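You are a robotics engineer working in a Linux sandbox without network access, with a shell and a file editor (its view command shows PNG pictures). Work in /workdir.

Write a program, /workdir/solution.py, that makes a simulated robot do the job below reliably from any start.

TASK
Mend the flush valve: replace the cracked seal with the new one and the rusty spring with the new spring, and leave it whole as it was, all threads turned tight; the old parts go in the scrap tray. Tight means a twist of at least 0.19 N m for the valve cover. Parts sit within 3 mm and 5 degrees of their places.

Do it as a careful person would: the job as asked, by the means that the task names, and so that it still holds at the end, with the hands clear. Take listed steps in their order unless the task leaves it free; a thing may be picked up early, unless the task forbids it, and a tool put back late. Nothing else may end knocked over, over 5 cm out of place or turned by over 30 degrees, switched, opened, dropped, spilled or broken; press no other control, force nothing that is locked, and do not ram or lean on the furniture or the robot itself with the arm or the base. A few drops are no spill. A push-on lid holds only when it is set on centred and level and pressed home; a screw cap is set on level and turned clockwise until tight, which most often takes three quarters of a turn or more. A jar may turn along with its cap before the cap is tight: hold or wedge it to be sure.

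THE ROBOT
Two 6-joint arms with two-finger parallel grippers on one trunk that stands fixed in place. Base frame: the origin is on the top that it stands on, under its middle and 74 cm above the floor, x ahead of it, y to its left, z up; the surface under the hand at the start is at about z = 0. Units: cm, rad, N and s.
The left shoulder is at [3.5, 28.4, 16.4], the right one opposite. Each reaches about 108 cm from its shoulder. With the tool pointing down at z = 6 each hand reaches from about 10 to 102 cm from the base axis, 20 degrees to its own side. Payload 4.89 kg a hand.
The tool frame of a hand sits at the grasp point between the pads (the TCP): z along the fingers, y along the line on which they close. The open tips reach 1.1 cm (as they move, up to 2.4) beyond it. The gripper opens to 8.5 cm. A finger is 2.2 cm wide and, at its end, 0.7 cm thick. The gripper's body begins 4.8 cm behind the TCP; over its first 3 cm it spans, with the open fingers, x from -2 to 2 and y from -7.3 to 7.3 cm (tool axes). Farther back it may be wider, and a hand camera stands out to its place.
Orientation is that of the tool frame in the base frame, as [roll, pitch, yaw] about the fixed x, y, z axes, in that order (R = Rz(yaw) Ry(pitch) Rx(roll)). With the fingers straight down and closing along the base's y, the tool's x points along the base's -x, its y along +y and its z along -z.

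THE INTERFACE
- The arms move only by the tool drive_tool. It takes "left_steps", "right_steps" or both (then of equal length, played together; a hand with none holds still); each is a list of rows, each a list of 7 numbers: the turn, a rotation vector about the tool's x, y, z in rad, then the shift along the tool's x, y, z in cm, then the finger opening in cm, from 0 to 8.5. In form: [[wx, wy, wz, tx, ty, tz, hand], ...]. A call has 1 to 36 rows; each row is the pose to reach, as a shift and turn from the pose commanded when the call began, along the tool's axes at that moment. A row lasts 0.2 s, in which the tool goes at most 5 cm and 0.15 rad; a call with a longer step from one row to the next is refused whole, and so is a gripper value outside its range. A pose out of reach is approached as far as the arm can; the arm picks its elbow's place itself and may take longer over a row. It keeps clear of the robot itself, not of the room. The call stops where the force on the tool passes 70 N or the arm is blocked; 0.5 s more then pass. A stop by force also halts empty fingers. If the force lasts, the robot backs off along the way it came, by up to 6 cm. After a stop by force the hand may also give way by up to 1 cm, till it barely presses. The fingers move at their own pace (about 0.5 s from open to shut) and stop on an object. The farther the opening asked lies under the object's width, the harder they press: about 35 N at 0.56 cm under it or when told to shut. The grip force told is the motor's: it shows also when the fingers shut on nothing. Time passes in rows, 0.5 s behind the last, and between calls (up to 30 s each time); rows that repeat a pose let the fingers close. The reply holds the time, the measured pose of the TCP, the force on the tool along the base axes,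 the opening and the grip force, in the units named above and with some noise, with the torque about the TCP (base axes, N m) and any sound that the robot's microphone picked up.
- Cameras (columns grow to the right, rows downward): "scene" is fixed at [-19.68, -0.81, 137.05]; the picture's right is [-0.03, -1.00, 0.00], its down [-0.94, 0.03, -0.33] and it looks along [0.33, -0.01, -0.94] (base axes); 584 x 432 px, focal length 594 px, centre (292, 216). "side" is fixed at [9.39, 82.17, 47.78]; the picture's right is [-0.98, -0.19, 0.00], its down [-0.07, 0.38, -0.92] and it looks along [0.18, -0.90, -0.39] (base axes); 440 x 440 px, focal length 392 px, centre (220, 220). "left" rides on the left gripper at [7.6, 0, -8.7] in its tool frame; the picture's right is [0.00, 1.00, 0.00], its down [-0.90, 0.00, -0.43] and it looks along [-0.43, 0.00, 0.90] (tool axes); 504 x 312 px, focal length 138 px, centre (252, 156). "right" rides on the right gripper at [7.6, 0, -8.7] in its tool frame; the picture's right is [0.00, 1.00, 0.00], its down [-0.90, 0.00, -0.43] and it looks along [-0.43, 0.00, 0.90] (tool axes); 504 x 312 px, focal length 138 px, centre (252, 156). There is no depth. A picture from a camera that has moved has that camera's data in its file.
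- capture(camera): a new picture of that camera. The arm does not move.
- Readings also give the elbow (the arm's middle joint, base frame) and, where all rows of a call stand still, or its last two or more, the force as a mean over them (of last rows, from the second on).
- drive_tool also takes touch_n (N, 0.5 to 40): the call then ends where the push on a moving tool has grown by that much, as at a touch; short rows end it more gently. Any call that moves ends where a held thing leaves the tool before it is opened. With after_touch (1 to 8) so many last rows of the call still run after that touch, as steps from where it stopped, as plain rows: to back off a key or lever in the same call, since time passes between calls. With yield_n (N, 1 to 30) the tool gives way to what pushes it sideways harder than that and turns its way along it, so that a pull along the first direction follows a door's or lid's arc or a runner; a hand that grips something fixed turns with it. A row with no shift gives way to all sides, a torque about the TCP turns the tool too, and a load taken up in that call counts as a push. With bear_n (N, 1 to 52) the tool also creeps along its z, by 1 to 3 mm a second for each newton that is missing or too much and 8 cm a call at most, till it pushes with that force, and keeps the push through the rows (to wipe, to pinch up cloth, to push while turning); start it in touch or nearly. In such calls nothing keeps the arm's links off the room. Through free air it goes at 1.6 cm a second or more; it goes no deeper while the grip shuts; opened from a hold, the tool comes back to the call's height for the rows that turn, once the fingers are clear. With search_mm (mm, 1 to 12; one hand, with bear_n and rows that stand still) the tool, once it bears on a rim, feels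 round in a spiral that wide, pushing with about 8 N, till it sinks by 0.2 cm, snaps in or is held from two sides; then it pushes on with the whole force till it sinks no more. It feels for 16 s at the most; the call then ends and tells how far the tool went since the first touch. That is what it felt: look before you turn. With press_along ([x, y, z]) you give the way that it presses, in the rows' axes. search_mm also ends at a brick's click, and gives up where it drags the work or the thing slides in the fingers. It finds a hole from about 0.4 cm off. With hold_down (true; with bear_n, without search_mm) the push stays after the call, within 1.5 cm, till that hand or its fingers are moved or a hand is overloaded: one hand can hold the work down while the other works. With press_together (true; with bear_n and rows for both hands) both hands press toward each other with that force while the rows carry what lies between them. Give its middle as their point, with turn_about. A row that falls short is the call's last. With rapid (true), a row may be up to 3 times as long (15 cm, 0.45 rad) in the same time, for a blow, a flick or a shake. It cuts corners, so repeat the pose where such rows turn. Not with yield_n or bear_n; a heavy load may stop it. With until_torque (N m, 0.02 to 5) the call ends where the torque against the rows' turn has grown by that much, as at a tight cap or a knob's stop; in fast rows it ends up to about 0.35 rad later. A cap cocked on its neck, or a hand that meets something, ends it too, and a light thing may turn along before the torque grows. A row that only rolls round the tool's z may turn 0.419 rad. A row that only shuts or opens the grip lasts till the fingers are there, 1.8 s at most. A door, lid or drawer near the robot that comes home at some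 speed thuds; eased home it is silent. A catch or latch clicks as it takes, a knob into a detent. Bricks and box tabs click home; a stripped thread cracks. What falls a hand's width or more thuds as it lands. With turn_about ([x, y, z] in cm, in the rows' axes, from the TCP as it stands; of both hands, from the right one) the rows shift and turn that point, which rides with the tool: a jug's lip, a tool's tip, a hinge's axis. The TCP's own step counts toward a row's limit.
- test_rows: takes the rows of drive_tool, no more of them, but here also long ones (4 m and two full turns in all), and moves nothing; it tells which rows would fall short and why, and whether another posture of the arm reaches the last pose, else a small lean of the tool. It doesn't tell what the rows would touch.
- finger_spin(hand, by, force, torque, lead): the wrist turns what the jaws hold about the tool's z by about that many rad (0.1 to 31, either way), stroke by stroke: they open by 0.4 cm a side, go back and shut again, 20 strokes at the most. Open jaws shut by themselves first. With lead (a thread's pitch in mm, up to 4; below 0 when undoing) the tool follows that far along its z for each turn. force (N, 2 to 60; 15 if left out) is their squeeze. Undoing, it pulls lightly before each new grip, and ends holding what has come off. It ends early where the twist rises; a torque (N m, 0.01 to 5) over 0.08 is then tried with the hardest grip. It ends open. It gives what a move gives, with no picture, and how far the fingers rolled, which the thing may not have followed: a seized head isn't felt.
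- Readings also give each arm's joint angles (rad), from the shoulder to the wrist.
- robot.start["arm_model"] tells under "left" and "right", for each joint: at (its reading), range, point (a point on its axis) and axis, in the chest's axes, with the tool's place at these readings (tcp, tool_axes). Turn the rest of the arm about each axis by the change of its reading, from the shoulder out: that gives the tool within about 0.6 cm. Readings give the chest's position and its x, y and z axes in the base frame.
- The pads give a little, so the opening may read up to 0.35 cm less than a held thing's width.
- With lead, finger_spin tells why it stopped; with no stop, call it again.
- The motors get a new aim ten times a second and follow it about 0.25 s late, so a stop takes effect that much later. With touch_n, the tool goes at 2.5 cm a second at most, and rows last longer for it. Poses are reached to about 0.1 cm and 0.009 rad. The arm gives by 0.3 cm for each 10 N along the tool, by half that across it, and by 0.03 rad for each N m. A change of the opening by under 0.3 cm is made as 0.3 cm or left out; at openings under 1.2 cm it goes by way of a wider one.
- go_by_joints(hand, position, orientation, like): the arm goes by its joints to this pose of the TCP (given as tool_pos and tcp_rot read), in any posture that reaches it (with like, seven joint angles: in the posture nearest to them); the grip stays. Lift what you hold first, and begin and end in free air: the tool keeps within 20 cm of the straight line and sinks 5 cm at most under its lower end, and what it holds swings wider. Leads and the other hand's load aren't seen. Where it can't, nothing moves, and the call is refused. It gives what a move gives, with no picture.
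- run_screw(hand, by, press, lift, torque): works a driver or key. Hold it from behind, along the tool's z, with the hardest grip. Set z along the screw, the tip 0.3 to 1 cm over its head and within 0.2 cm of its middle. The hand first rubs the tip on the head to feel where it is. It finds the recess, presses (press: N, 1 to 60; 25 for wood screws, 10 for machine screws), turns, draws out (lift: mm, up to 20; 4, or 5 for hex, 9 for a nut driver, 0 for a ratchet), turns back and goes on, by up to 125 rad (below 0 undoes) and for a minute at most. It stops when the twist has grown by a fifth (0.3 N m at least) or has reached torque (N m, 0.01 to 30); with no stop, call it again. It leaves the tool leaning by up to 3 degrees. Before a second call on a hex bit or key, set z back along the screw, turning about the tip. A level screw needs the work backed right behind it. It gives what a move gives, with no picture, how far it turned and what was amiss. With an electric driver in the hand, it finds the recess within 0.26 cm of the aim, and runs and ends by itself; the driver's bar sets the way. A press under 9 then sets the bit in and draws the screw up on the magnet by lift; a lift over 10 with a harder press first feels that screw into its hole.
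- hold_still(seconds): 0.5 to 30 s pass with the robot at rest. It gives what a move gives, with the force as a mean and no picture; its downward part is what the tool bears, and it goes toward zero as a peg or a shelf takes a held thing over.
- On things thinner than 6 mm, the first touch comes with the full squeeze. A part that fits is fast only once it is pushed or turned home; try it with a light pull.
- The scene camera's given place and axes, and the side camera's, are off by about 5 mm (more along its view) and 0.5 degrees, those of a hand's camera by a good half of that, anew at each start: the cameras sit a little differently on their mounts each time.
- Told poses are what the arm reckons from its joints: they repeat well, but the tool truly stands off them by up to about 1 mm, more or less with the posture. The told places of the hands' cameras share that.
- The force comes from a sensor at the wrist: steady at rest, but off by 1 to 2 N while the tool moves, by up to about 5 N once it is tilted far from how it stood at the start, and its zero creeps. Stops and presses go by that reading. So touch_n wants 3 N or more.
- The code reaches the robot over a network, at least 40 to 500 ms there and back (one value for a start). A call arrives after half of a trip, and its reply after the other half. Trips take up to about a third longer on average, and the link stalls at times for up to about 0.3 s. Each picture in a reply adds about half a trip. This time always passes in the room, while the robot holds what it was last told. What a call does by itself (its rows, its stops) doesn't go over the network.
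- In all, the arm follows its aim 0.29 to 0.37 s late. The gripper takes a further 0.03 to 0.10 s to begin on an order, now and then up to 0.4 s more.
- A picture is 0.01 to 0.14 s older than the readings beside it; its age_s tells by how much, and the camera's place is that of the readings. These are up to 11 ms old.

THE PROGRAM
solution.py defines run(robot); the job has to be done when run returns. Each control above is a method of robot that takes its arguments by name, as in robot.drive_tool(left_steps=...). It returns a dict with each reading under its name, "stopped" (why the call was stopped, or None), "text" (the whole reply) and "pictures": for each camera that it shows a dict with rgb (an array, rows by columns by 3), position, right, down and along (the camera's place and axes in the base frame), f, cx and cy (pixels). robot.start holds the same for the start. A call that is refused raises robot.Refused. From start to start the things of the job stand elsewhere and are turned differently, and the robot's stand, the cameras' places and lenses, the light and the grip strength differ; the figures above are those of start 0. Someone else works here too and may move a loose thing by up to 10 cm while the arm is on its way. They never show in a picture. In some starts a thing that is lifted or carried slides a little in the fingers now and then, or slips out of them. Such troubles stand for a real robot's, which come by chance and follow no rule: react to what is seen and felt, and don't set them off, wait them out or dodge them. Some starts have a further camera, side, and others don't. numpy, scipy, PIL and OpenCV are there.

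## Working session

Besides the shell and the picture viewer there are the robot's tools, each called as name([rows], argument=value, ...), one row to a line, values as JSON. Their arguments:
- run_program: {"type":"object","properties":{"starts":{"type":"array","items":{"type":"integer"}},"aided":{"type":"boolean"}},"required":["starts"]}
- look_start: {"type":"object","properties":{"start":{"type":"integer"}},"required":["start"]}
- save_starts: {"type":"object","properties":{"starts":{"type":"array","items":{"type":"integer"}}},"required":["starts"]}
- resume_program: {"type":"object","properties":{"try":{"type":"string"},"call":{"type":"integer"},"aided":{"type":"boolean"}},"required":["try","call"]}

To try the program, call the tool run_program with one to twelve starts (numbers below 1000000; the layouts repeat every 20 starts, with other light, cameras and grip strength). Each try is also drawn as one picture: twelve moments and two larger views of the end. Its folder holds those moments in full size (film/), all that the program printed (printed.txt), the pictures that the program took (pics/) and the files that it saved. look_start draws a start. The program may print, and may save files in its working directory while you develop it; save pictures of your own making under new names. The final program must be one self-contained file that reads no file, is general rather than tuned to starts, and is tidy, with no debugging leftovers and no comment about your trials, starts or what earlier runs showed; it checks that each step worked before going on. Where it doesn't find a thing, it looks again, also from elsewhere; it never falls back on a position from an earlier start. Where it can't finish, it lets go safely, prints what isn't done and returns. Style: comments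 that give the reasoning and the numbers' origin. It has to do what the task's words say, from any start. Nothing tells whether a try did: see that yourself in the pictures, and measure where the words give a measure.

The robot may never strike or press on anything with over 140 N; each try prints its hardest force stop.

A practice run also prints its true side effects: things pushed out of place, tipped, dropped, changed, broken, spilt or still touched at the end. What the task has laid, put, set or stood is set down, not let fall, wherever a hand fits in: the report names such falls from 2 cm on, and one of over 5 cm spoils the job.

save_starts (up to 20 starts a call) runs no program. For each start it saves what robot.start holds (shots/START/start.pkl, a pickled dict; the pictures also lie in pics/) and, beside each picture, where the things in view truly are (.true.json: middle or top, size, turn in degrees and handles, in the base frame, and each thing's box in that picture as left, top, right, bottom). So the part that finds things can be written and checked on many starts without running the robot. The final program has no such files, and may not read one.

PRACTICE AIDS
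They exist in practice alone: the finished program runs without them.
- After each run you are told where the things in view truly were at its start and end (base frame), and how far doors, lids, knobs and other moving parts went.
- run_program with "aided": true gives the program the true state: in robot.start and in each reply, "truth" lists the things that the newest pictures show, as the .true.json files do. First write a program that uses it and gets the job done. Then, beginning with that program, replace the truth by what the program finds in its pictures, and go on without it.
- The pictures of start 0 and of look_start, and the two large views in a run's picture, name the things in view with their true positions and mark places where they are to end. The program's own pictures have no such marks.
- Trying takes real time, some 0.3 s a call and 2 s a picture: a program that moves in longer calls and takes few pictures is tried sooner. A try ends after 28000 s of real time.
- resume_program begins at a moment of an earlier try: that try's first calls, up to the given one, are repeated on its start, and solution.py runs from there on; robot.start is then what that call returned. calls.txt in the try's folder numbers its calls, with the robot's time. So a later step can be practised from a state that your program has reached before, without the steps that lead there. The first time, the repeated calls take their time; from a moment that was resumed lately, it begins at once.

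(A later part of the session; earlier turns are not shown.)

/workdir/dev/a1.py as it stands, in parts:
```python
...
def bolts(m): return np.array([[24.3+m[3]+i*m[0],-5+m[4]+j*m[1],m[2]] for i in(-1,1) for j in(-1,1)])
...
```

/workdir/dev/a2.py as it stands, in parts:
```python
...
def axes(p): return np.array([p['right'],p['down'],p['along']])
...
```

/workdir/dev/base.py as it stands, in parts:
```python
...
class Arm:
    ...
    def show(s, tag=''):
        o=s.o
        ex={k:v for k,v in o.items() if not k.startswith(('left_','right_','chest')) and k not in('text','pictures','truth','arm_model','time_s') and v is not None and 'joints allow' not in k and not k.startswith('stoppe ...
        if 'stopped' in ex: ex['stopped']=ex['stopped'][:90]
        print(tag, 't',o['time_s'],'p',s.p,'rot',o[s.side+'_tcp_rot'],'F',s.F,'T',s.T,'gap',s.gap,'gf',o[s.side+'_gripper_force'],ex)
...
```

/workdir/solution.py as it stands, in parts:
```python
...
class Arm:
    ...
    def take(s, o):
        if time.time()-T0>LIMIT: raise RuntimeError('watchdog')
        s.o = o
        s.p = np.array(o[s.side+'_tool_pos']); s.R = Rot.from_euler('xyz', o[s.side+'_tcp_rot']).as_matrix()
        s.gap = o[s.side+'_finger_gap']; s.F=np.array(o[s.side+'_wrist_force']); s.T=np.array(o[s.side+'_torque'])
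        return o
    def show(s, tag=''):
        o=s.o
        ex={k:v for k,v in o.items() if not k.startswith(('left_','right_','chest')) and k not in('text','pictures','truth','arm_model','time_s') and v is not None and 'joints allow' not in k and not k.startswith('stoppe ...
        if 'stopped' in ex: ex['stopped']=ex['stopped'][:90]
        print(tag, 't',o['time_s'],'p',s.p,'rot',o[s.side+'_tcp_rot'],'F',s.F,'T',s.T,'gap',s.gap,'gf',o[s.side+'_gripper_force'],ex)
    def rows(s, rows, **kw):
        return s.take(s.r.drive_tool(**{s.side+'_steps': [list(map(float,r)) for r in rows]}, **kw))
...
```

View /workdir/pics/m.png

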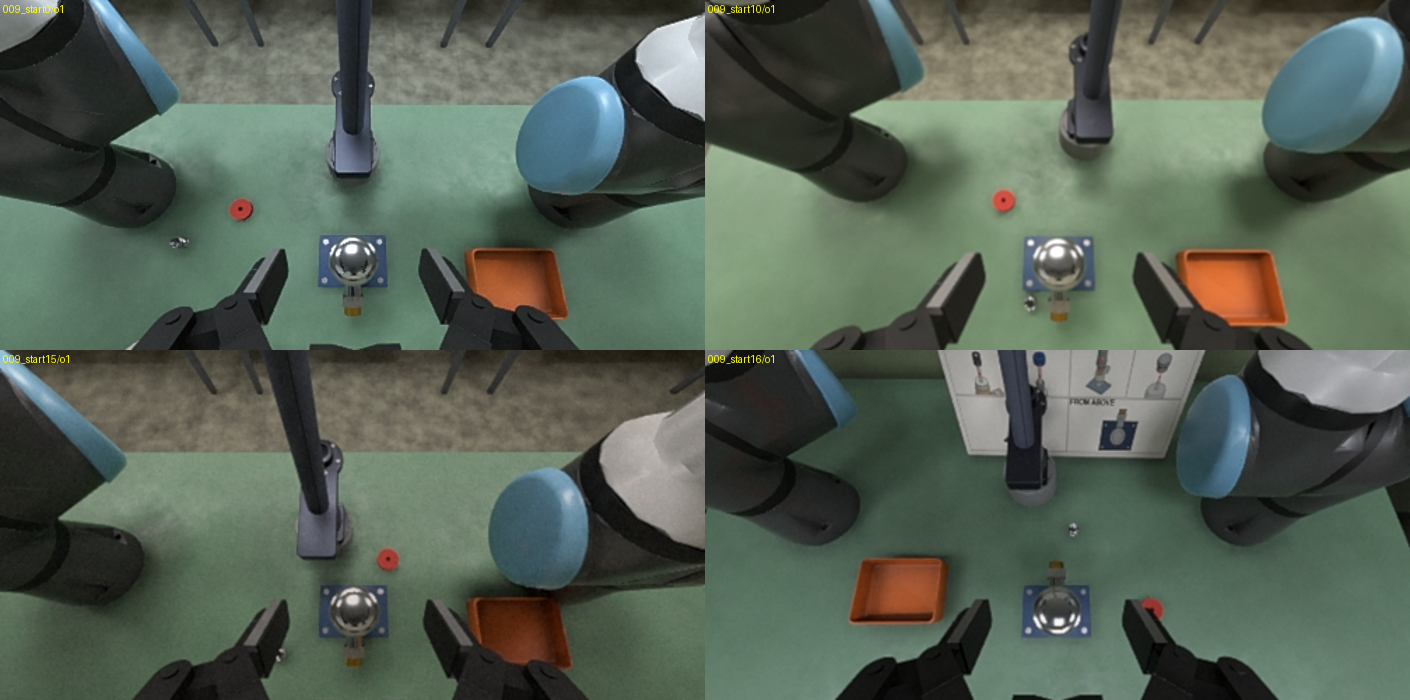

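```bash
mkdir -p /workdir/src; cd /workdir; cat > src/a_head.py <<'EOF'
"""Mend the flush valve: strip it, scrap the old seal and spring, and build it up with the new ones.

The valve is a stack on one upright stem. From below, as its leaflet draws it: seal, piston,
strainer, spring, spring retainer, a screwed cover and a pushed-on button. The stem is longer than
the fingers, so the rings are held with the hand leaning, which also puts the hand's camera right
over their bore. Cover and button are held from straight above, to be turned and pressed.

Units are cm, rad, N and s, in the base frame. A pose is (x, y, z, bearing, lean) of the TCP: the
bearing is the side that the hand's camera is on, the lean tips the fingers toward that side.
"""
import cv2
import numpy as np
from scipy.optimize import least_squares
from scipy.spatial.transform import Rotation

UP = np.array([0.0, 0.0, 1.0])
RISE = np.array([0.0, 0.0, 1.0, 0.0, 0.0])
ROLL = np.array([0.0, 0.0, 0.0, 1.0, 0.0])

# Measures of the things themselves; where they stand is always found in the pictures.
PLATE = (12.0, 9.0, 0.8)            # the valve's blue foot: length, width, height
BOLTS = np.array([[a * 4.8, b * 3.3, 1.05] for a in (-1, 1) for b in (-1, 1)])  # heads, from its middle
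STEM_TOP = 17.6
PITCH = 0.2                         # of the cover's thread
THREAD = 0.6                        # its length: three turns
TRAY = (14.0, 11.0, 3.0)
TRAY_FLOOR = 0.4
LEAFLET = (42.0, 19.3, 26.5)        # a sloping card: width, depth, height

# The task asks for 0.19 N m; the wrist's sensor is some 0.05 N m off, so aim well above that.
TIGHT = 0.35

# From the robot's description.
EYE = np.array([7.6, 0.0, -8.7])    # the hand's camera, in the tool's frame
WIDE = 8.5                          # full opening
PAD = 1.1                           # half a finger's width
MAX_ROWS = 36
FAST, TURN_STEP, ROLL_STEP = 4.5, 0.14, 0.41    # a row's step, each just inside its limit
BRISK = 0.5                         # the step that touch_n allows (2.5 cm/s)
GENTLE = 0.12                       # a stop comes 0.3 s late: 0.2 cm or about 6 N more at this step
LEAN = np.radians(38)               # puts the camera plumb over the fingertips: atan(8.3 / 10.6)
TIME_LIMIT = 1500                   # robot's seconds; about four times what the job needs


class Setback(Exception):
    """A step didn't work, and may be tried again."""


class Slipped(Setback):
    """The part that was held has left the fingers."""


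class NoWay(Setback):
    """This arm has no clear way to where it is needed."""


class GiveUp(Exception):
    """The job can't be finished."""


# ---------------------------------------------------------------------------------- geometry

def heading(angle):
    """The level unit vector(s) at that angle from the base's x."""
    return np.stack([np.cos(angle), np.sin(angle), np.zeros_like(angle, dtype=float)], -1)


def wrap(angle):
    return (angle + np.pi) % (2 * np.pi) - np.pi


def at_height(point, z):
    return np.array([point[0], point[1], z], float)


def apart(a, b):
    """The level distance between points."""
    return np.linalg.norm(np.asarray(a)[..., :2] - np.asarray(b)[..., :2], axis=-1)


def turned(points, yaw):
    return Rotation.from_euler("z", yaw).apply(points)


def tool_axes(pose):
    """The tool's axes, as columns, for one pose or many."""
    pose = np.asarray(pose, float)
    side, lean = heading(pose[..., 3]), pose[..., 4, None]
    x = np.cos(lean) * side + np.sin(lean) * UP
    z = np.sin(lean) * side - np.cos(lean) * UP
    return np.stack([x, np.cross(z, x), z], -1)


def pose_for(point, held_at, bearing, lean):
    """The pose that brings held_at (tool's frame) to the point."""
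    pose = np.array([0, 0, 0, bearing, lean], float)
    pose[:3] = point - tool_axes(pose) @ held_at
    return pose


def between(start, end, step, turn_step):
    """Evenly spaced poses after start, up to and with end."""
    change = end - start
    count = int(np.ceil(max(np.linalg.norm(change[:3]) / step, np.linalg.norm(change[3:]) / turn_step, 1)))
    return [start + change * k / count for k in range(1, count + 1)]


def tip_reach(gap):
    """How far the fingertips stand beyond the TCP: they swing on 5.7 cm links, 2.4 shut, 1.1 open."""
    return 2.4 - 5.7 + np.sqrt(5.7 ** 2 - (gap / 2 - 0.55) ** 2)


def plane(middle, reach, step):
    """A square, level grid of points round the middle; the first index runs along x."""
    line = np.arange(-round(reach / step), round(reach / step) + 1) * step
    x, y = np.meshgrid(line, line, indexing="ij")
    return np.stack([x, y, np.zeros_like(x)], -1) + middle


class Solid:
    """An upright box with rounded corners; with no length and width it is a cylinder."""

    def __init__(self, middle, top, radius=0.0, size=(0.0, 0.0), yaw=0.0, bottom=0.0):
        self.middle, self.half = at_height(middle, 0), np.array(size[:2]) / 2
        self.top, self.bottom, self.radius, self.yaw = top, bottom, radius, yaw

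    def level_distance(self, points):
        sides = heading(np.array([self.yaw, self.yaw + np.pi / 2]))
        out = np.abs((points - self.middle) @ sides.T) - self.half
        return np.linalg.norm(np.maximum(out, 0), axis=-1) + np.minimum(out.max(-1), 0) - self.radius

    def distance(self, points):
        level = self.level_distance(points)
        plumb = np.maximum(points[..., 2] - self.top, self.bottom - points[..., 2])
        return np.hypot(np.maximum(level, 0), np.maximum(plumb, 0)) + np.minimum(np.maximum(level, plumb), 0)

    def outline(self):
        rays = heading((np.arange(16) + 0.5) * np.pi / 8)
        ring = self.middle + turned(np.sign(rays) * [*self.half, 0] + self.radius * rays, self.yaw)
        return np.vstack([ring + self.bottom * UP, ring + self.top * UP])


EOF
cat > src/b_vision.py <<'EOF'
# ------------------------------------------------------------------------------------ seeing
# A tone is (log red/green, log blue/green, log green), less that of the bench's green mat in the
# same picture, which takes out brightness and colour cast. Each test lies about midway between
# the tone noted beside it and the tones of the other things.

def mat(tone):
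    return np.hypot(tone[..., 0], tone[..., 1]) < 0.11


def grey(tone):             # (0.22, 0.14), at any brightness
    return (np.hypot(tone[..., 0] - 0.22, tone[..., 1] - 0.14) < 0.2) & ~mat(tone)


def white(tone):            # strainer and leaflet: (0.2, 0.13, 0.45)
    return grey(tone) & (tone[..., 2] > 0.12)


def red(tone):              # new seal: (1.15, 0.05, -0.7)
    return (tone[..., 0] > 0.6) & (tone[..., 1] > -0.12)


def orange(tone):           # tray: (0.8, -0.3, -0.1)
    return (tone[..., 0] > 0.5) & (tone[..., 1] < -0.02) & (tone[..., 1] > -tone[..., 0])


def brass(tone):            # piston: (0.43, -0.9, -0.5)
    return (tone[..., 0] > 0.15) & (tone[..., 1] < -0.3) & (tone[..., 1] < -tone[..., 0])


def rust(tone):             # old spring: (0.5, -0.07, -0.9)
    return (tone[..., 0] > 0.28) & (tone[..., 0] < 0.8) & (np.abs(tone[..., 1]) < 0.3) & (tone[..., 2] < -0.3)


def blue(tone):             # retainer: (-0.34, 0.7, -0.4)
    return (tone[..., 1] - tone[..., 0] > 0.65) & (tone[..., 2] < 0.1)


def navy(tone):             # the valve's plate: (0, 0.42, -0.4)
    return (tone[..., 1] - tone[..., 0] > 0.15) & (tone[..., 1] > 0.2) & (tone[..., 2] < -0.08)


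def disc_kernel(radius):
    size = 2 * int(round(radius)) + 1
    return cv2.getStructuringElement(cv2.MORPH_ELLIPSE, (size, size))


def corrected(axes, eye, mount):
    """A camera's axes and place, given how it is turned (3) and shifted (3) on its mount."""
    return Rotation.from_rotvec(mount[:3]).as_matrix() @ axes, eye + mount[3:] @ axes


class View:
    """One picture, read by asking what it shows at points of the room."""

    def __init__(self, picture, mount=np.zeros(6)):
        self.told = np.array([picture["right"], picture["down"], picture["along"]]), np.array(picture["position"])
        self.axes, self.eye = corrected(*self.told, mount)
        self.focal, self.centre = picture["f"], np.array([picture["cx"], picture["cy"]]) - 0.5
        # The 8 keeps the grain of dark pixels from swamping their hue.
        r, g, b = cv2.split(np.log(cv2.GaussianBlur(np.float32(picture["rgb"]), (0, 0), 0.6) + 8))
        self.tone = cv2.merge([r - g, b - g, g])
        self.covered = np.zeros(g.shape, np.uint8)
        bench = self.tones(plane([30, 0, 0], 45, 1.0)).reshape(-1, 3)
        green = bench[(bench[:, 0] < -0.04) & (bench[:, 1] < -0.04) & (bench[:, 0] + bench[:, 1] < -0.22)]
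        if len(green) < 50:
            raise Setback("a picture doesn't show the bench")
        self.tone -= np.median(green, axis=0)

    def project(self, points):
        """Pixels of the points; what is behind the camera lands far outside the picture."""
        local = (points - self.eye) @ self.axes.T
        return np.clip(local[..., :2] / np.maximum(local[..., 2:], 1e-3) * self.focal + self.centre, -2e4, 2e4)

    def sample(self, image, points, outside=0.0):
        """The image's values at a table (rows by columns by 3) of points."""
        return cv2.remap(image, np.float32(self.project(points)), None, cv2.INTER_LINEAR, borderValue=outside)

    def tones(self, points):
        return self.sample(self.tone, points)

    def shade(self, mask, outline):
        """Mark in the mask what a convex body hides, with 2 px for the picture's blur."""
        outline = outline[(outline - self.eye) @ self.axes[2] > 1]
        if len(outline) > 2:
            hull = cv2.convexHull(np.int32(np.round(self.project(outline))))
            cv2.fillConvexPoly(mask, hull, 1)
            cv2.polylines(mask, [hull], True, 1, 3)

    def shows(self, points, solids=()):
        """Which points are in the picture, and behind neither the hand nor one of the solids."""
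        mask = self.covered.copy()
        for solid in solids:
            self.shade(mask, solid.outline())
        return self.sample(mask, points, outside=1) == 0

    def evidence(self, colour):
        """1 where the colour shows, -1 where the mat does, 0 where something else is in the way."""
        return (np.float32(colour(self.tone)) - mat(self.tone)) * (1 - self.covered)


def find_rectangle(views, colour, size, middle, reach):
    """Middle and yaw of a level rectangle of that colour, at the height of middle, or None."""
    step = 0.5 if reach > 25 else 0.25
    grid = plane(middle, reach, step)
    layers = [view.sample(view.evidence(colour), grid) for view in views]
    evidence, seen = np.mean(layers, axis=0), np.float32(np.max(layers, axis=0) > 0.5)
    around = plane(np.zeros(3), np.hypot(*size[:2]) / 2 + 1.5, step)
    best, found = 0.0, None
    for yaw in np.radians(np.arange(0, 180, 5)):
        out = Solid(np.zeros(3), 0, size=size, yaw=yaw).level_distance(around)
        inside, border = np.float32(out < 0), np.float32((out >= 0) & (out < 1.5))
        score = cv2.filter2D(evidence, -1, inside - border, borderType=cv2.BORDER_CONSTANT)
        # Much of it may be hidden, but a fifth has to show.
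        score[cv2.filter2D(seen, -1, inside / inside.sum(), borderType=cv2.BORDER_CONSTANT) < 0.2] = 0
        if score.max() > best:
            best, found = score.max(), (at_height(grid.reshape(-1, 3)[score.argmax()], 0), yaw)
    return found


def find_leaflet(views):
    """Middle of the leaflet and the way its face rises, or None: white on the face, none round it."""
    width, depth, height = LEAFLET
    face = [(s, w) for s in (0.07, 0.5, 0.93) for w in (-0.46, -0.23, 0, 0.23, 0.46)]
    rim = [(s, w) for s in (0.1, 0.5, 0.9) for w in (-0.55, 0.55)]
    rim += [(s, w) for s in (-0.07, 1.07) for w in (-0.4, 0, 0.4)]
    up, across = np.array(face + rim).T[:, :, None]
    weights = np.r_[np.ones(len(face)) / len(face), -0.5 * np.ones(len(rim)) / len(rim)]
    images = [cv2.GaussianBlur(view.evidence(white), (0, 0), 3) for view in views]

    def best_of(xs, ys, yaws):
        places = np.stack(np.meshgrid(xs, ys, [0.0]), -1).reshape(-1, 1, 3)
        results = []
        for yaw in yaws:
            shape = (up - 0.5) * depth * heading(yaw) + across * width * heading(yaw + np.pi / 2) + up * height * UP
            score = sum(view.sample(image, places + shape) @ weights for view, image in zip(views, images))
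            results.append((score.max(), *places[score.argmax(), 0, :2], yaw))
        return max(results)

    _, x, y, yaw = best_of(np.arange(-36, 85, 3), np.arange(-66, 67, 3), np.radians(np.arange(0, 360, 12)))
    near = np.linspace(-1, 1, 17)
    score, x, y, yaw = best_of(x + 4 * near, y + 4 * near, yaw + 0.25 * near)
    # Bare mat scores below 0, and each picture with the whole card in it adds about 1.
    return (np.array([x, y, 0]), yaw) if score > 0.5 else None


def find_bolt(view, guess):
    """The pixel of a bolt's head (1 cm across, pale on the dark plate) near the guess, or None."""
    step, reach = 0.05, 1.0
    grid = plane(guess, reach + 1.1, step)
    radius = apart(plane(np.zeros(3), 1.1, step), np.zeros(3))
    head, round_it = radius < 0.5, (radius > 0.75) & (radius < 1.05)
    tones = view.tones(grid)
    light = np.exp(tones[..., 0] + tones[..., 2])
    match = cv2.matchTemplate(light, np.float32(head / head.sum() - round_it / round_it.sum()), cv2.TM_CCORR)
    i, j = np.unravel_index(match.argmax(), match.shape)
    window = np.s_[i:i + len(radius), j:j + len(radius)]
    if match.max() < 0.2 or navy(tones[window])[round_it].mean() < 0.8 or not view.shows(grid[window])[head].all():
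        return None
    weight = np.maximum(light[window] - np.median(light[window][round_it]) - 0.3 * match.max(), 0) * (radius < 0.85)
    return view.project(np.tensordot(weight, grid[window], 2) / weight.sum())


def find_circle(view, guess, radii, reach):
    """The middle of level, concentric edges near the guess, and how clear the outer ones are (0 to 1).

    It wants the same change of tone all the way round. Each change is capped, so that a highlight
    on chrome counts for no more than a plain edge; hue counts double, being steadier than light.
    """
    step = 0.04
    margin = int(np.ceil(max(radii) / step)) + 1
    grid = plane(guess, reach + margin * step, step)
    image = cv2.GaussianBlur(view.tones(grid) * np.float32([2, 2, 1]), (0, 0), 1.2)
    slope = np.array(np.gradient(image, step, axis=(0, 1)))
    slope *= (view.shows(grid) / (np.sqrt((slope ** 2).sum((0, 3))) + 1.0))[..., None]
    size = len(grid) - 2 * margin
    rays = heading(np.arange(48) * np.pi / 24)[:, :2]
    outward = [ray[0] * slope[0] + ray[1] * slope[1] for ray in rays]
    edges = []
    for radius in radii:
        corners = margin + np.round(rays * radius / step).astype(int)
        ring = sum(out[i:i + size, j:j + size] for out, (i, j) in zip(outward, corners))
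        edges.append(np.linalg.norm(ring, axis=-1) / len(rays))
    score = sum(edge ** 2 * np.sqrt(radius) for edge, radius in zip(edges, radii))
    i, j = np.unravel_index(score.argmax(), score.shape)
    clear = max(edge[i, j] for edge, radius in zip(edges, radii) if radius > 0.6 * max(radii))
    return grid[i + margin, j + margin], clear


def find_blobs(view, part, near, reach, solids):
    """Patches on the bench that could be the part, as (doubt, place, outline), likeliest first."""
    step = 0.25 if reach > 25 else 0.125
    grid = plane(at_height(near, 0.75 * part.height), reach, step)
    tones, shown = view.tones(grid), view.shows(grid, solids)
    mask = cv2.morphologyEx(np.uint8(part.colour(tones) & shown), cv2.MORPH_CLOSE, disc_kernel(0.4 / step))
    ground = mat(tones) | navy(tones) | orange(tones)
    blobs = []
    for contour in cv2.findContours(mask, cv2.RETR_EXTERNAL, cv2.CHAIN_APPROX_SIMPLE)[0]:
        hull = cv2.convexHull(contour)
        (j, i), sides, _ = cv2.minAreaRect(hull)
        place = grid[0, 0] + np.array([i, j, 0]) * step
        # Seen at a slant, the part's side adds to its top.
        side = part.height * apart(place, view.eye) / (view.eye[2] - place[2])
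        area = (cv2.contourArea(hull) + cv2.arcLength(hull, True) / 2) * step ** 2
        top = np.pi * part.width ** 2 / 4
        misfit = max(np.log(top / (area + 1e-6)), np.log((area + 1e-6) / (top + side * part.width)), 0)
        if misfit > 1.2 or max(sides) * step > 1.3 * np.hypot(part.width, part.height) + side:
            continue
        filled = cv2.fillConvexPoly(np.zeros_like(mask), hull, 1)
        border = cv2.dilate(filled, disc_kernel(1.0 / step)) > cv2.dilate(filled, disc_kernel(0.4 / step))
        # A piece of something larger has no bare ground round it.
        alone = (ground & view.shows(grid))[border].mean()
        if alone > 0.45:
            doubt = misfit + 2 * (1 - alone) + apart(place, near) / (3 * reach)
            blobs.append((doubt, at_height(place, 0), grid[hull[:, 0, 1], hull[:, 0, 0]]))
    return sorted(blobs, key=lambda blob: blob[0])


EOF
cat > dev/t1.py <<'EOF'
import pickle,json,time,glob
exec(open('src/a_head.py').read()+open('src/b_vision.py').read())
np.set_printoptions(precision=2, suppress=True, linewidth=200)
class P:
    def __init__(s,w,h,c): s.width,s.height,s.colour=w,h,c
for s in range(20):
    d=pickle.load(open(f'shots/{s}/start.pkl','rb')); T={t['name']:t for t in json.load(open(f'shots/{s}/pics/000_scene.true.json'))['things']}
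    t=time.time()
    V=[]
    for c in('scene','left','right'):
        try: V.append(View(d['pictures'][c]))
        except Setback: print('no bench',c)
    def err(r,n):
        if r is None: return None
        if n not in T: return r
        return (r[0]-T[n].get('centre',T[n].get('top')))[:2], int(np.degrees(r[1]))-int(T[n]['yaw'])
    pl=find_rectangle(V,navy,PLATE,[30,0,.8],55); tr=find_rectangle(V,orange,TRAY,[30,0,1.5],55); t1=time.time(); lf=find_leaflet(V); t2=time.time()
    out=[]
    for n,p in(('new seal',P(3.8,1,red)),('new spring',P(1.8,2,grey))):
        b=find_blobs(V[0],p,[30,0,0],55,[Solid(pl[0],.8,size=PLATE,yaw=pl[1]),Solid(pl[0],19,2.9),Solid(pl[0],7.3,size=(3.2,16),yaw=pl[1],bottom=3.8),Solid([0,0],8,4.7)])
        out.append([(round(float(x[0]),1),round(float(apart(x[1],T[n]['centre'])),1)) for x in b[:3]])
    print(s,err(pl,'valve cover'),err(tr,'scrap'),err(lf,'leaflet'),out,'%.1f %.1f %.1f'%(t1-t,t2-t1,time.time()-t2))
EOF
python3 dev/t1.py | sed 's/array//g'
```

```text
0 (([1.2, 0. ]), 175) (([ 0.7, -0.5]), 185) (([ 5. , -0.7]), 289) [[(0.3, 1.0)], [(0.3, 0.9), (1.4, 64.9), (1.5, 12.1)]] 0.6 0.2 0.1
1 (([-0.3,  0. ]), 185) (([ 0.2, -0.5]), 175) (([-1.3, -0.5]), 90) [[(0.3, 0.9)], [(0.1, 0.8), (1.3, 29.4)]] 0.6 0.2 0.1
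2 (([ 0.2, -0.5]), 185) (([ 0.2, -1. ]), 185) (([-1. , -0.7]), 90) [[(0.3, 1.1)], [(1.3, 21.2), (1.7, 16.3)]] 0.6 0.2 0.1
3 (([-0.3,  0. ]), 185) (([-0.3,  0. ]), 185) (([-1.9, -0.1]), 89) [[(0.2, 0.8)], [(0.2, 1.1), (0.3, 51.3), (1.7, 68.5)]] 0.7 0.2 0.1
4 (([0.2, 0. ]), 185) (([0.7, 0.5]), 185) (([ 3.9, -0.7]), 250) [[(0.2, 0.3)], [(0.3, 0.2), (0.4, 48.2)]] 0.7 0.2 0.1
5 (([0.2, 0. ]), 185) (([0.7, 0. ]), 175) (([-2.1, -0.8]), 271) [[(0.2, 0.4)], [(0.4, 0.4), (0.8, 68.4), (1.5, 49.3)]] 0.6 0.2 0.1
6 (([0.7, 0. ]), 185) (([0.7, 0. ]), 175) (([-0.7, -0.3]), 90) [[(0.2, 0.3)], [(0.3, 0.5), (1.8, 21.5)]] 0.6 0.2 0.1
7 (([-0.3,  0. ]), 175) (([-0.8,  0.5]), 185) (([-1. ,  0.4]), 451) [[(0.2, 2.1)], [(0.3, 2.2), (1.3, 52.0)]] 0.5 0.2 0.1
8 (([-0.3,  0.5]), 175) (([1.2, 0.5]), 175) (([-1.3, -0.5]), 449) [[(0.2, 0.8)], [(0.1, 0.7), (1.4, 29.1)]] 0.5 0.2 0.1
9 (([ 0.7, -0.5]), 185) (([ 0.7, -1. ]), 175) (([-0.4, -0.5]), 90) [[(0.3, 1.4)], [(0.3, 1.4), (0.4, 46.2), (1.7, 17.1)]] 0.5 0.2 0.1
10 (([-0.3,  0.5]), 175) (([0.2, 0. ]), 175) (([-1.4,  0.1]), 89) [[(0.2, 0.6)], [(2.1, 45.0)]] 0.6 0.2 0.1
11 (([-0.3,  0. ]), 185) (([-0.3,  0.5]), 185) (([-1.2,  0.2]), 451) [[(0.2, 1.4)], [(0.1, 1.5), (0.6, 45.4), (0.8, 45.1)]] 0.6 0.2 0.1
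12 (([ 0.2, -1. ]), 175) (([ 1.2, -1. ]), 175) (([5. , 0.5]), 286) [[(0.3, 2.0)], [(0.1, 1.8)]] 0.6 0.2 0.1
13 (([0.2, 0. ]), 175) (([0.2, 0. ]), 175) (([-1.2,  0.2]), 90) [[(0.3, 0.6)], [(0.2, 0.7), (1.4, 41.3), (1.9, 9.6)]] 0.6 0.2 0.1
14 (([ 0.2, -0.5]), 185) (([ 1.2, -1. ]), 185) (([ 8.6, -4.1]), 262) [[(0.2, 1.0)], []] 0.6 0.2 0.1
15 (([-0.3,  0. ]), 185) (([ 0.7, -0.5]), 175) (([45. , 14.5,  0. ]), np.float64(0.03125)) [[(0.4, 0.4)], [(0.1, 0.2), (1.2, 33.1), (1.6, 15.8)]] 0.6 0.2 0.2
16 (([0.3, 0. ]), 5) (([0.3, 0. ]), -5) (([-12. ,   7.5,   0. ]), np.float64(0.09375)) [[(0.2, 0.6), (0.9, 40.3)], [(0.2, 0.7), (0.4, 72.7), (0.6, 38.8)]] 0.6 0.2 0.1
17 (([0.2, 0. ]), 185) (([0.2, 0. ]), 185) (([-3.5,  0. ]), 270) [[(0.2, 0.4)], [(0.2, 0.4), (0.7, 43.6)]] 0.6 0.2 0.1
18 (([ 0.7, -0.5]), 185) (([ 0.7, -0.5]), 185) (([ 0.4, -0.5]), 449) [[(0.4, 1.1)], [(0.4, 1.2), (0.6, 35.2), (1.3, 33.4)]] 0.6 0.2 0.1
19 (([ 0.2, -0.5]), 185) (([ 0.2, -0.5]), 175) (([-1.2, -0.3]), 448) [[(0.3, 0.9)], [(0.2, 0.8), (0.8, 44.0)]] 0.6 0.2 0.1
```

```bash
cd /workdir; python3 - <<'EOF'
s=open('src/b_vision.py').read()
s=s.replace("""        inside, border = np.float32(out < 0), np.float32((out >= 0) & (out < 1.5))
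""","""        inside, wider = (np.float32(np.clip((edge - out) / step + 0.5, 0, 1)) for edge in (0, 1.5))
""").replace("score = cv2.filter2D(evidence, -1, inside - border,","score = cv2.filter2D(evidence, -1, 2 * inside - wider,")
s=s.replace("""    _, x, y, yaw = best_of(np.arange(-36, 85, 3), np.arange(-66, 67, 3), np.radians(np.arange(0, 360, 12)))
    near = np.linspace(-1, 1, 17)
    score, x, y, yaw = best_of(x + 4 * near, y + 4 * near, yaw + 0.25 * near)
""","""    _, x, y, yaw = best_of(np.arange(-36, 85, 3), np.arange(-66, 67, 3), np.radians(np.arange(0, 360, 12)))
    # From above it looks much the same turned round, so the finer search tries both ways.
    near = np.linspace(-1, 1, 21)
    score, x, y, yaw = best_of(x + 10 * near, y + 10 * near, np.r_[yaw + 0.35 * near, yaw + np.pi + 0.35 * near])
""")
open('src/b_vision.py','w').write(s)
EOF
cat > dev/t2.py <<'EOF'
import pickle,json,time,glob
exec(open('src/a_head.py').read()+open('src/b_vision.py').read().replace("(np.array([x, y, 0]), yaw) if score","(np.array([x, y, 0]), yaw,score) if score"))
np.set_printoptions(precision=2, suppress=True, linewidth=200)
for D in (13.4,15.5,17.5,19.3):
  LEAFLET=(42,D,26.5); E=[]
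  for s in range(20):
    d=pickle.load(open(f'shots/{s}/start.pkl','rb')); T={t['name']:t for t in json.load(open(f'shots/{s}/pics/000_scene.true.json'))['things']}
    if s==15: T['leaflet']=dict(centre=[46.3,14.2,0],yaw=-86)
    if s==16: T['leaflet']=dict(centre=[-16.4,7.3,0],yaw=89)
    r=find_leaflet([View(d['pictures'][c]) for c in('scene','left','right')]); L=T['leaflet']
    E.append([*turned(r[0]-L['centre'],-r[1])[:2],np.degrees(wrap(r[1]-np.radians(L['yaw']+90))),r[2]])
  print(D,np.mean(E,0),np.min(E,0),np.max(E,0))
EOF
python3 dev/t2.py
```

```text
13.4 [-2.02 -0.11  9.35  2.84] [-3.27 -0.83 -0.02  0.52] [  5.53   0.5  173.01   3.21]
15.5 [-1.94 -0.27 -8.35  2.93] [  -3.01   -3.53 -174.99    0.51] [3.16 0.5  3.02 3.53]
17.5 [-1.42 -0.01 -1.05  2.66] [  -2.29   -0.54 -174.99    0.51] [  3.37   0.36 157.01   3.11]Traceback (most recent call last):
  File "/workdir/dev/t2.py", line 11, in <module>
    E.append([*turned(r[0]-L['centre'],-r[1])[:2],np.degrees(wrap(r[1]-np.radians(L['yaw']+90))),r[2]])
                      ~^^^
TypeError: 'NoneType' object is not subscriptable
```

```bash
cd /workdir; sed -i 's/^LEAFLET = (42.0, 19.3, 26.5)        # a sloping card: width, depth, height/LEAFLET = (42.0, 15.0, 26.5)        # an A3 card that slopes at 60 degrees: width, depth, height/' src/a_head.py
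cat > src/c_arm.py <<'EOF'
# ------------------------------------------------------------------------------ parts and arms

class Part:
    """A round part of the valve. Its place is the middle of its underside."""

    def __init__(self, name, width, height, seat, colour, where="stem", bore=0.9, tips=None):
        self.name, self.width, self.height, self.bore = name, width, height, bore
        self.seat = seat            # the height of its underside in the whole valve
        self.colour = colour
        self.where = where          # "stem", "bench", "hand" or "tray"
        self.place = None
        self.sure = False           # whether it is known to be at that place still
        self.lean = LEAN if tips is None else 0.0
        self.opening = min(width + 1.8, WIDE)
        reach = tip_reach(width)
        if tips is None:
            # The pads' lowest corner stays 0.2 cm (twice the arm's error) over the part below, and
            # 0.15 cm behind the axis, where the pads cover the part evenly to both sides.
            corner = np.array([-PAD, 0, reach])
            self.hold = corner + np.array([0.15, 0, -0.2]) @ tool_axes([0, 0, 0, 0, LEAN])
        else:
            self.hold = np.array([0, 0, reach + tips])      # tips: their height over its underside

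    def solid(self):
        return Solid(self.place, self.place[2] + self.height, self.width / 2 + 0.1)


class Arm:
    """One arm: its moves, the room that it takes up, and its camera."""

    def __init__(self, robot, side):
        self.robot, self.side = robot, side
        self.mirror = np.array([1, 1 if side == "right" else -1, 1])
        self.base = np.add(robot.start["chest position"], robot.start["arm_model"][side]["point"][0])
        self.load, self.hold, self.load_width = None, None, 0.0
        self.opening = WIDE
        self.mount, self.bolts, self.stems = np.zeros(6), [], None
        self.reply = robot.start
        self.axes = self.read_axes()

    def read(self, name):
        return np.array(self.reply[f"{self.side}_{name}"], float)

    def read_axes(self):
        return Rotation.from_euler("xyz", self.read("tcp_rot")).as_matrix()

    @property
    def pose(self):
        x, y, z = self.axes.T
        return np.array([*self.read("tool_pos"), np.arctan2(y[0], -y[1]), np.arctan2(x[2], -z[2])])

    def load_place(self):
        return self.read("tool_pos") + self.read_axes() @ self.hold

    def in_tool(self, point):
        return (point - self.read("tool_pos")) @ self.read_axes()

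    # Moving

    def rows_for(self, poses):
        origin = self.read("tool_pos")
        return [[*Rotation.from_matrix(self.axes.T @ tool_axes(pose)).as_rotvec(),
                 *((pose[:3] - origin) @ self.axes), self.opening] for pose in poses]

    def send(self, rows, **options):
        """Play the rows, and tell whether the touch or twist that was asked for ended them."""
        if self.reply["time_s"] > TIME_LIMIT:
            raise GiveUp("it has taken too long")
        try:
            self.reply = self.robot.drive_tool(**{f"{self.side}_steps": np.array(rows, float).tolist()}, **options)
        except self.robot.Refused as refusal:
            raise NoWay(f"a move was refused: {refusal}") from None
        # Rows count from the commanded axes, which no reading tells. So they are reckoned along, and
        # drawn toward the readings, which scatter round them by 0.009 rad; a stop sets them anew.
        reckoned = self.axes @ Rotation.from_rotvec(rows[-1][:3]).as_matrix()
        off = Rotation.from_matrix(reckoned.T @ self.read_axes()).as_rotvec()
        self.axes = reckoned @ Rotation.from_rotvec(off * (1 if np.linalg.norm(off) > 0.03 else 0.1)).as_matrix()
        if self.load and self.read("finger_gap") < self.load_width - 0.5:
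            raise Slipped(f"the {self.load.name} has slipped out of the fingers")
        if any("out of reach" in key for key in self.reply):
            raise NoWay(f"the {self.side} arm fell short of a pose")
        if self.reply["stopped"] and not options:
            raise Setback(self.reply["stopped"])
        return bool(self.reply["stopped"])

    def move(self, *poses, step=FAST, **options):
        """Go straight from pose to pose. Corners are given twice, since the arm lags and would cut them."""
        start, path = self.pose, []
        start[3] = poses[0][3] - wrap(poses[0][3] - start[3])
        for pose in poses:
            path += path[-1:] + between(start, pose, step, TURN_STEP)
            start = pose
        return any(self.send(self.rows_for(path[k:k + MAX_ROWS]), **options) for k in range(0, len(path), MAX_ROWS))

    def plumb(self, *legs, **options):
        """Go straight up or down, by legs of (rise, step)."""
        path = [self.pose]
        for rise, step in legs:
            path += between(path[-1], path[-1] + rise * RISE, step, TURN_STEP)
        return any(self.send(self.rows_for(path[k:k + MAX_ROWS]), **options) for k in range(1, len(path), MAX_ROWS))

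    def roll(self, angle, rise=0.0, step=ROLL_STEP, **options):
        """Turn the upright hand about its axis, anticlockwise from above for angles over 0."""
        count = max(int(np.ceil(abs(angle) / step)), 1)
        shares = np.arange(1, min(count, MAX_ROWS) + 1) / count
        return self.send([[0, 0, -angle * s, 0, 0, -rise * s, self.opening] for s in shares], **options)

    def set_fingers(self, opening):
        self.opening = opening
        self.send([[0, 0, 0, 0, 0, 0, opening]])

    def grip(self, part, hold, widths=None):
        """Take hold of the part, and check by the opening that it is there."""
        least, most = widths or (part.width, part.width)
        self.set_fingers(max(least - 0.8, 0))       # 0.56 cm under its width gives the full force
        width = float(self.read("finger_gap"))
        if not least - 0.35 < width < most + 0.35:
            self.set_fingers(part.opening)
            raise Setback(f"the fingers shut to {width:.1f} cm, so they haven't got the {part.name}")
        self.load, self.hold, self.load_width = part, hold, width
        part.where = "hand"

    def release(self, where, opening=None):
        part, place = self.load, self.load_place()
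        part.where, part.place, part.sure, self.load = where, place, True, None
        self.set_fingers(opening or part.opening)

    def reaches(self, poses):
        """Whether the robot finds the way in reach and clear of itself."""
        start, path = self.pose, []
        for pose in poses:
            path += between(start, pose, 30, 0.6)
            start = pose
        try:
            reply = self.robot.test_rows(**{f"{self.side}_steps": np.array(self.rows_for(path)).tolist()})
        except self.robot.Refused:
            return False
        return "fall short" not in reply["text"]

    # The room that it takes up

    def links(self, poses):
        """Balls round wrist and forearm, their radii, the last joint's angle, and what is in easy reach.

        By the arm model: the wrist's middle lies 24.2 cm behind the TCP and 13.4 cm beside the
        arm's plane, the joint before it 10 cm further back; upper arm 42.5 cm, forearm 39.2 cm.
        The left arm is reckoned as the mirror image of the right.
        """
        axes = tool_axes(poses)
        x, z = axes[..., 0] * self.mirror, axes[..., 2] * self.mirror
        wrist = (poses[:, :3] - self.base) * self.mirror - 24.2 * z
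        span = np.hypot(wrist[:, 0], wrist[:, 1])
        ahead = heading(np.arctan2(wrist[:, 1], wrist[:, 0]) - np.arcsin(13.4 / np.maximum(span, 13.4)))
        aside = np.cross(UP, ahead)
        pivot = np.cross(z, aside)
        pivot /= np.linalg.norm(pivot, axis=1, keepdims=True)
        end = wrist - 10 * pivot - 13.4 * aside
        length = np.linalg.norm(end, axis=1)
        slope = np.arctan2(end[:, 2], (end * ahead).sum(1))
        slope += np.arccos(np.clip((42.5 ** 2 + length ** 2 - 39.2 ** 2) / (2 * 42.5 * length), -1, 1))
        elbow = 42.5 * (np.cos(slope)[:, None] * ahead + np.sin(slope)[:, None] * UP)
        balls = [wrist, wrist - 3 * z, wrist - 5 * pivot, wrist - 11 * pivot, end + 7 * aside, end - 2 * aside]
        balls += [end + share * (elbow - end) for share in np.linspace(0.1, 1, 7)]
        twist = np.arctan2((np.cross(x, pivot) * z).sum(1), -(pivot * x).sum(1))
        # Away from the folded and stretched arm, and from the last joint's stop at 3.05 rad.
        easy = (span > 16.5) & (length > 14) & (length < 80) & (np.abs(twist) < 2.95)
        return np.stack(balls, 1) * self.mirror + self.base, np.full(len(balls), 5.5), twist, easy

    def hand_balls(self, opening):
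        """Balls (x, y, z, radius) that fill fingers, gripper and camera, in the tool's frame."""
        tip, half = tip_reach(opening), opening / 2
        finger = [(x, half + 0.4, tip - back, 0.5) for x in (-0.7, 0.7) for back in (0.45, 1.4)]
        finger += [(0, half + 0.9, tip - 2.8, 1.3), (0, half + 1.3, tip - 4.6, 1.7), (0, half + 1.2, tip - 6.4, 2.0),
                   (0, half / 2 + 2.6, -8.0, 2.3)]
        body = [(0, 0, -6.8, 2.0), (0, 0, -11, 4.2), (-3.6, 0, -9.5, 2.4), (0, 0, -15, 4.6), (0, 0, -19.5, 4.8),
                (8.2, 0, -10, 2.2), (5.5, 0, -11.5, 1.5)]
        return np.array(finger + [(x, -y, z, r) for x, y, z, r in finger] + body)

    def clearance(self, poses, opening, solids, laden=False):
        """For each pose, the gap between the arm and the nearest solid; -99 where it is out of reach."""
        poses, hand = np.array(poses), self.hand_balls(opening)
        if laden:
            hand = np.vstack([hand, [*self.hold, self.load.width / 2]])
        links, radii, _, easy = self.links(poses)
        balls = np.concatenate([poses[:, None, :3] + hand[:, :3] @ tool_axes(poses).transpose(0, 2, 1), links], 1)
        gaps = np.min([solid.distance(balls) for solid in solids], axis=0) - np.r_[hand[:, 3], radii]
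        return np.where(easy, gaps.min(1), -99)

    # Its camera

    def view(self, picture):
        """The picture as a View, with the hand's own outline marked as covered."""
        view = View(picture, self.mount)
        opening = float(self.read("finger_gap"))
        tip, half = tip_reach(opening), opening / 2
        slices = [(PAD, half, half + 0.8, tip), (1.4, half, half + 2.6, tip - 3.6), (2.0, half - 1, half + 3.4, tip - 6),
                  (2.0, 0, 6.5, -8.5)]
        pieces = [[(x, sign * y, z) for wide, *ys, z in pair for x in (-wide, wide) for y in ys]
                  for pair in zip(slices, slices[1:]) for sign in (-1, 1)]
        pieces.append([(x, y, z) for wide, z in ((2.0, -4.8), (4.0, -8.5)) for x in (-wide, wide) for y in (-4, 4)])
        for piece in pieces:
            view.shade(view.covered, self.read("tool_pos") + np.array(piece) @ self.read_axes().T)
        return view

    def look(self):
        self.reply = self.robot.capture(camera=self.side)
        return self.view(self.reply["pictures"][self.side])

    def learn(self, view, middle, yaw):
        """Add the bolts that the view shows, and fit the camera's mount and the valve's axis to all so far.

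        The axis is fitted once for the upright hand and once for the leaning one, because the arm
        truly stands off its readings by up to 0.1 cm, according to its posture. Returns the plate's yaw.
        """
        leaning = int(self.pose[4] > LEAN / 2)
        for index, guess in enumerate(middle + turned(BOLTS, yaw)):
            pixel = find_bolt(view, guess)
            if pixel is not None:
                self.bolts.append((view.told, leaning, index, (pixel - view.centre) / view.focal))

        def misfit(x):
            # All in units of their spread: mount 0.005 rad and 0.3 cm, postures 0.05 cm, bolts 0.15 px.
            errors = [x[:3] / 0.005, x[3:6] / 0.3, (x[6:8] - x[8:10]) / 0.05, x[6:8] - middle[:2], x[10:] - yaw]
            corners = turned(BOLTS, x[10])
            for told, posture, k, ray in self.bolts:
                axes, eye = corrected(*told, x)
                local = axes @ (at_height(x[6 + 2 * posture:], 0) + corners[k] - eye)
                errors.append((local[:2] / local[2] - ray) * view.focal / 0.15)
            return np.concatenate(errors)

        fit = least_squares(misfit, np.r_[self.mount, middle[:2], middle[:2], yaw], loss="soft_l1", f_scale=1.5).x
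        self.mount, self.stems = fit[:6], (at_height(fit[6:], 0), at_height(fit[8:], 0))
        return fit[10]

    def stem(self, part, z):
        """The point of the valve's axis at that height, for the posture in which the part is held."""
        return at_height(self.stems[int(part.lean > 0)], z)


EOF
cat > src/d_job.py <<'EOF'
# ------------------------------------------------------------------------------------ the job

class Bench:
    """What stands where, and how an arm gets about without touching it."""

    def __init__(self, robot, parts):
        self.robot, self.parts = robot, parts
        self.valve = self.tray = self.leaflet = None    # each (middle, yaw)
        self.pipe_sides = (-1, 1)
        self.ground = plane([30, 0, 0], 60, 1.0)
        self.bare = np.zeros(self.ground.shape[:2], bool)

    def fixed_views(self):
        """New pictures from the cameras that don't ride on a hand."""
        views = []
        for name in ("scene", "side"):
            if name in self.robot.start["pictures"]:
                try:
                    views.append(View(self.robot.capture(camera=name)["pictures"][name]))
                except Setback:
                    pass
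        return views

    def valve_solids(self, stack=True):
        middle, yaw = self.valve
        solids = [Solid(middle, PLATE[2] + 0.25, size=PLATE, yaw=yaw), Solid(middle, 8.5, 2.9)]
        # The inlet pipe stands 8 cm out of the body, across the plate.
        solids += [Solid(middle + side * 4 * heading(yaw + np.pi / 2), 7.3, size=(3.2, 8), yaw=yaw, bottom=3.6)
                   for side in self.pipe_sides]
        return solids + [Solid(middle, 15.7, 2.9), Solid(middle, 18.9, 1.7)] * stack

    def tray_solids(self):
        """The tray's four walls."""
        middle, yaw = self.tray
        return [Solid(middle + (TRAY[k % 2] / 2 - 0.2) * heading(yaw + k * np.pi / 2), TRAY[2],
                      size=(0.4, TRAY[1 - k % 2]), yaw=yaw + k * np.pi / 2) for k in range(4)]

    def solids(self, but=None, valve=True):
        """Everything on the bench, leaving out one part or the valve where the hand is meant to meet it."""
        # The foot, bracket and pole of the robot's head, and the feet of its arms.
        solids = [Solid([0, 0], 8, 4.7), Solid([-0.5, 0], 11.5, size=(15, 5), bottom=8), Solid([0, 0], 30, 1.5)]
        solids += [Solid(model["point"][0], 22, 7.0) for model in self.robot.start["arm_model"].values()]
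        if self.valve and valve:
            solids += self.valve_solids()
        if self.tray:
            solids += self.tray_solids()
        if self.leaflet:
            # Its slope as a flight of steps; the prop reaches 5 cm further back.
            (middle, yaw), (width, depth, height) = self.leaflet, LEAFLET
            for share in np.arange(8) / 8:
                front, back = (share - 0.5) * depth, depth / 2 + 5
                solids.append(Solid(middle + (front + back) / 2 * heading(yaw), (share + 1 / 8) * height, 1.0,
                                    size=(back - front, width), yaw=yaw))
        return solids + [part.solid() for part in self.parts
                         if part is not but and part.where in ("bench", "tray") and part.sure]

    def screens(self, but):
        """The solids that can hide a part or be taken for it. It may lie on the low plate, so not that."""
        return [solid for solid in self.solids(but) if solid.top > PLATE[2] + 0.3 or solid.radius > 0]

    def sightings(self, views, part, near, reach):
        """Places where the part seems to be, likeliest first. Bare mat there in another view speaks against one."""
        screens, found = self.screens(part), []
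        for view in views:
            for doubt, place, _ in find_blobs(view, part, near, reach, screens):
                patch = plane(at_height(place, part.height / 2), 2.5, 0.25)     # the cameras differ by up to 2 cm
                doubt += sum(other.shows(patch, screens).all() and mat(other.tones(patch)).mean() > 0.98
                             for other in views)
                if doubt < 2 and apart(place, near) < reach:
                    found.append((doubt, place))
        return [place for _, place in sorted(found, key=lambda item: item[0])]

    def review(self, view):
        """Note the bare ground that the view shows, and follow up parts that someone has moved."""
        self.bare |= mat(view.tones(self.ground)) & view.shows(self.ground)
        for part in self.parts:
            if part.where != "bench" or part.place is None:
                continue
            top = plane(part.place + part.height * UP, part.width / 2 + 0.5, 0.2)
            if (apart(part.place, view.eye) < 1.2 * (view.eye[2] - part.height)
                    and view.shows(top, self.screens(part)).all() and mat(view.tones(top)).mean() > 0.95):
                part.sure = False
            if not part.sure:
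                for place in self.sightings([view], part, part.place, 13)[:1]:
                    part.place, part.sure = place, True

    def parking_places(self, arm, part):
        """Bare spots for the part, best first: near the valve, with room for the hand all round."""
        room = cv2.distanceTransform(cv2.medianBlur(np.uint8(self.bare), 3), cv2.DIST_L2, 5)
        cost = apart(self.ground, self.valve[0]) + 2 * np.maximum(28 - apart(self.ground, arm.base), 0)
        cost += 2 * np.maximum(14 - self.ground[..., 0], 0) + 2 * np.maximum(apart(self.ground, arm.base) - 65, 0)
        for solid in self.solids(part):
            gap = solid.level_distance(self.ground)
            room = np.minimum(room, gap)
            cost += 3 * np.maximum(part.width / 2 + (9 if max(solid.top, part.height) > 5 else 6) - gap, 0)
        cost[room < part.width / 2 + 3.5] = np.inf
        places = []
        while len(places) < 6 and np.isfinite(cost.min()):
            places.append(self.ground.reshape(-1, 3)[cost.argmin()])
            cost[apart(self.ground, places[-1]) < 6] = np.inf
        return places

    def route(self, arm, goal):
        """Poses that lead up, across and down to the goal, 2 cm clear of all things; None if there are none."""
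        start, solids = arm.pose, self.solids()
        turn = wrap(goal[3] - start[3])
        lowest = max(start[2], goal[2])
        # Nothing loose is taller than the cover, so going over that height misses what was moved unseen.
        if apart(start, goal) > 9:
            lowest = max(lowest, 10 + (np.linalg.norm(arm.hold) if arm.load else 2.5))
        for swing in (0, 14):       # a way that bends outward keeps off the robot's own feet
            for angle in (turn, turn - np.copysign(2 * np.pi, turn)):
                for height in np.arange(lowest, max(lowest, 44) + 1, 4):
                    first, last = np.r_[start[:2], height, start[3:]], np.r_[goal[:2], height, start[3] + angle, goal[4]]
                    bend = (first + last) / 2 + [swing, 0, 0, 0, 0]
                    poses = np.array([first] + between(first, bend, 2, 0.15) + between(bend, last, 2, 0.15))
                    if not arm.links(poses)[3].all() or np.abs(np.diff(arm.links(poses)[2])).max() > 1:
                        continue
                    gaps = arm.clearance(poses, arm.opening, solids, laden=arm.load is not None)
                    # It may begin or end closer to something, but not come closer on the way.
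                    ends = [gap for gap, pose in ((gaps[0], start), (gaps[-1], goal)) if height < pose[2] + 1]
                    if gaps.min() >= min([2.0] + ends) - 0.05:
                        return [first] + [bend] * bool(swing) + [last, np.r_[goal[:3], last[3:]]]
        return None

    def approach(self, arm, choices, opening, solids):
        """Go to the first pose of the best choice (a list of poses for the work there), and return it.

        Best is the one with most room, up to 2.5 cm, and then the one with least turning of the wrist.
        """
        twist_now = arm.links(arm.pose[None])[2][0]
        ranked = []
        for poses in choices:
            dense = np.array(poses[:1] + [p for a, b in zip(poses, poses[1:]) for p in between(a, b, 2.5, 0.3)])
            over = np.array([poses[0] + rise * RISE for rise in np.arange(0, max(22 - poses[0][2], 1), 4)])
            gap = arm.clearance(np.vstack([dense, over]), opening, solids).min()
            twist = arm.links(dense)[2]
            if gap > 0.15:
                ranked.append((min(gap, 2.5) - 0.3 * abs(twist[0] - twist_now)
                               - max(np.abs(twist).max() - 2.0, 0), poses))
        for _, poses in sorted(ranked, key=lambda item: -item[0])[:24]:
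            way = self.route(arm, poses[0])
            if way:
                poses = [pose + (way[-1][3] - poses[0][3]) * ROLL for pose in poses]
                # The work is tried 0.5 cm to each side as well, since the last look may shift it.
                sways = [poses[-1] + [*(0.5 * side), 0, 0] for side in heading(np.arange(4) * np.pi / 2)]
                if arm.reaches(way + poses[1:] + sways):
                    if arm.load is None:
                        arm.opening = opening
                    arm.move(*way)
                    return poses
        raise NoWay(f"the {arm.side} arm finds no clear way")


BEARINGS = np.radians(np.arange(0, 360, 15))
OVER_STEM = STEM_TOP + 0.8      # where a held part's underside is clear of the stem


class Job:
    def __init__(self, robot):
        self.robot = robot
        self.button = Part("push button", 3.4, 2.3, 16.5, grey, tips=0.35)
        self.cover = Part("valve cover", 5.5, 8.3, 7.3, grey, tips=4.6)    # leaves 1 cm between stem and palm
        self.retainer = Part("spring retainer", 2.55, 1.0, 14.0, blue)
        self.old_spring = Part("rusty spring", 1.85, 2.0, 12.0, rust, bore=1.3)
        self.strainer = Part("strainer", 3.05, 1.1, 10.9, white)
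        self.piston = Part("piston", 3.55, 1.4, 9.5, brass)
        self.old_seal = Part("cracked seal", 3.8, 1.0, 8.5, grey)
        self.new_seal = Part("new seal", 3.8, 1.0, 8.5, red, where="bench")
        self.new_spring = Part("new spring", 1.85, 2.0, 12.0, grey, where="bench", bore=1.3)
        self.steps = [(self.button, "bench"), (self.cover, "bench"), (self.retainer, "bench"),
                      (self.old_spring, "tray"), (self.strainer, "bench"), (self.piston, "bench"),
                      (self.old_seal, "tray")]
        self.steps += [(part, "stem") for part in (self.new_seal, self.piston, self.strainer, self.new_spring,
                                                   self.retainer, self.cover, self.button)]
        self.done = 0
        self.bench = Bench(robot, list(dict.fromkeys(part for part, _ in self.steps)))
        self.arm, self.idle = Arm(robot, "right"), Arm(robot, "left")

    # Finding things

    def rest(self, arm):
        """Send the arm up and ahead of its own shoulder, out of the other's way."""
        place = arm.base + np.array([44, 13.4, 34]) * arm.mirror
        self.bench.approach(arm, [[np.r_[place, np.pi, 0]]], WIDE, self.bench.solids())

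    def change_arms(self):
        self.rest(self.arm)
        self.arm, self.idle = self.idle, self.arm

    def look_down(self, point, height):
        """A picture from that height, plumb over the point."""
        choices = [[pose_for(at_height(point, height), EYE, bearing, 0.0)] for bearing in BEARINGS]
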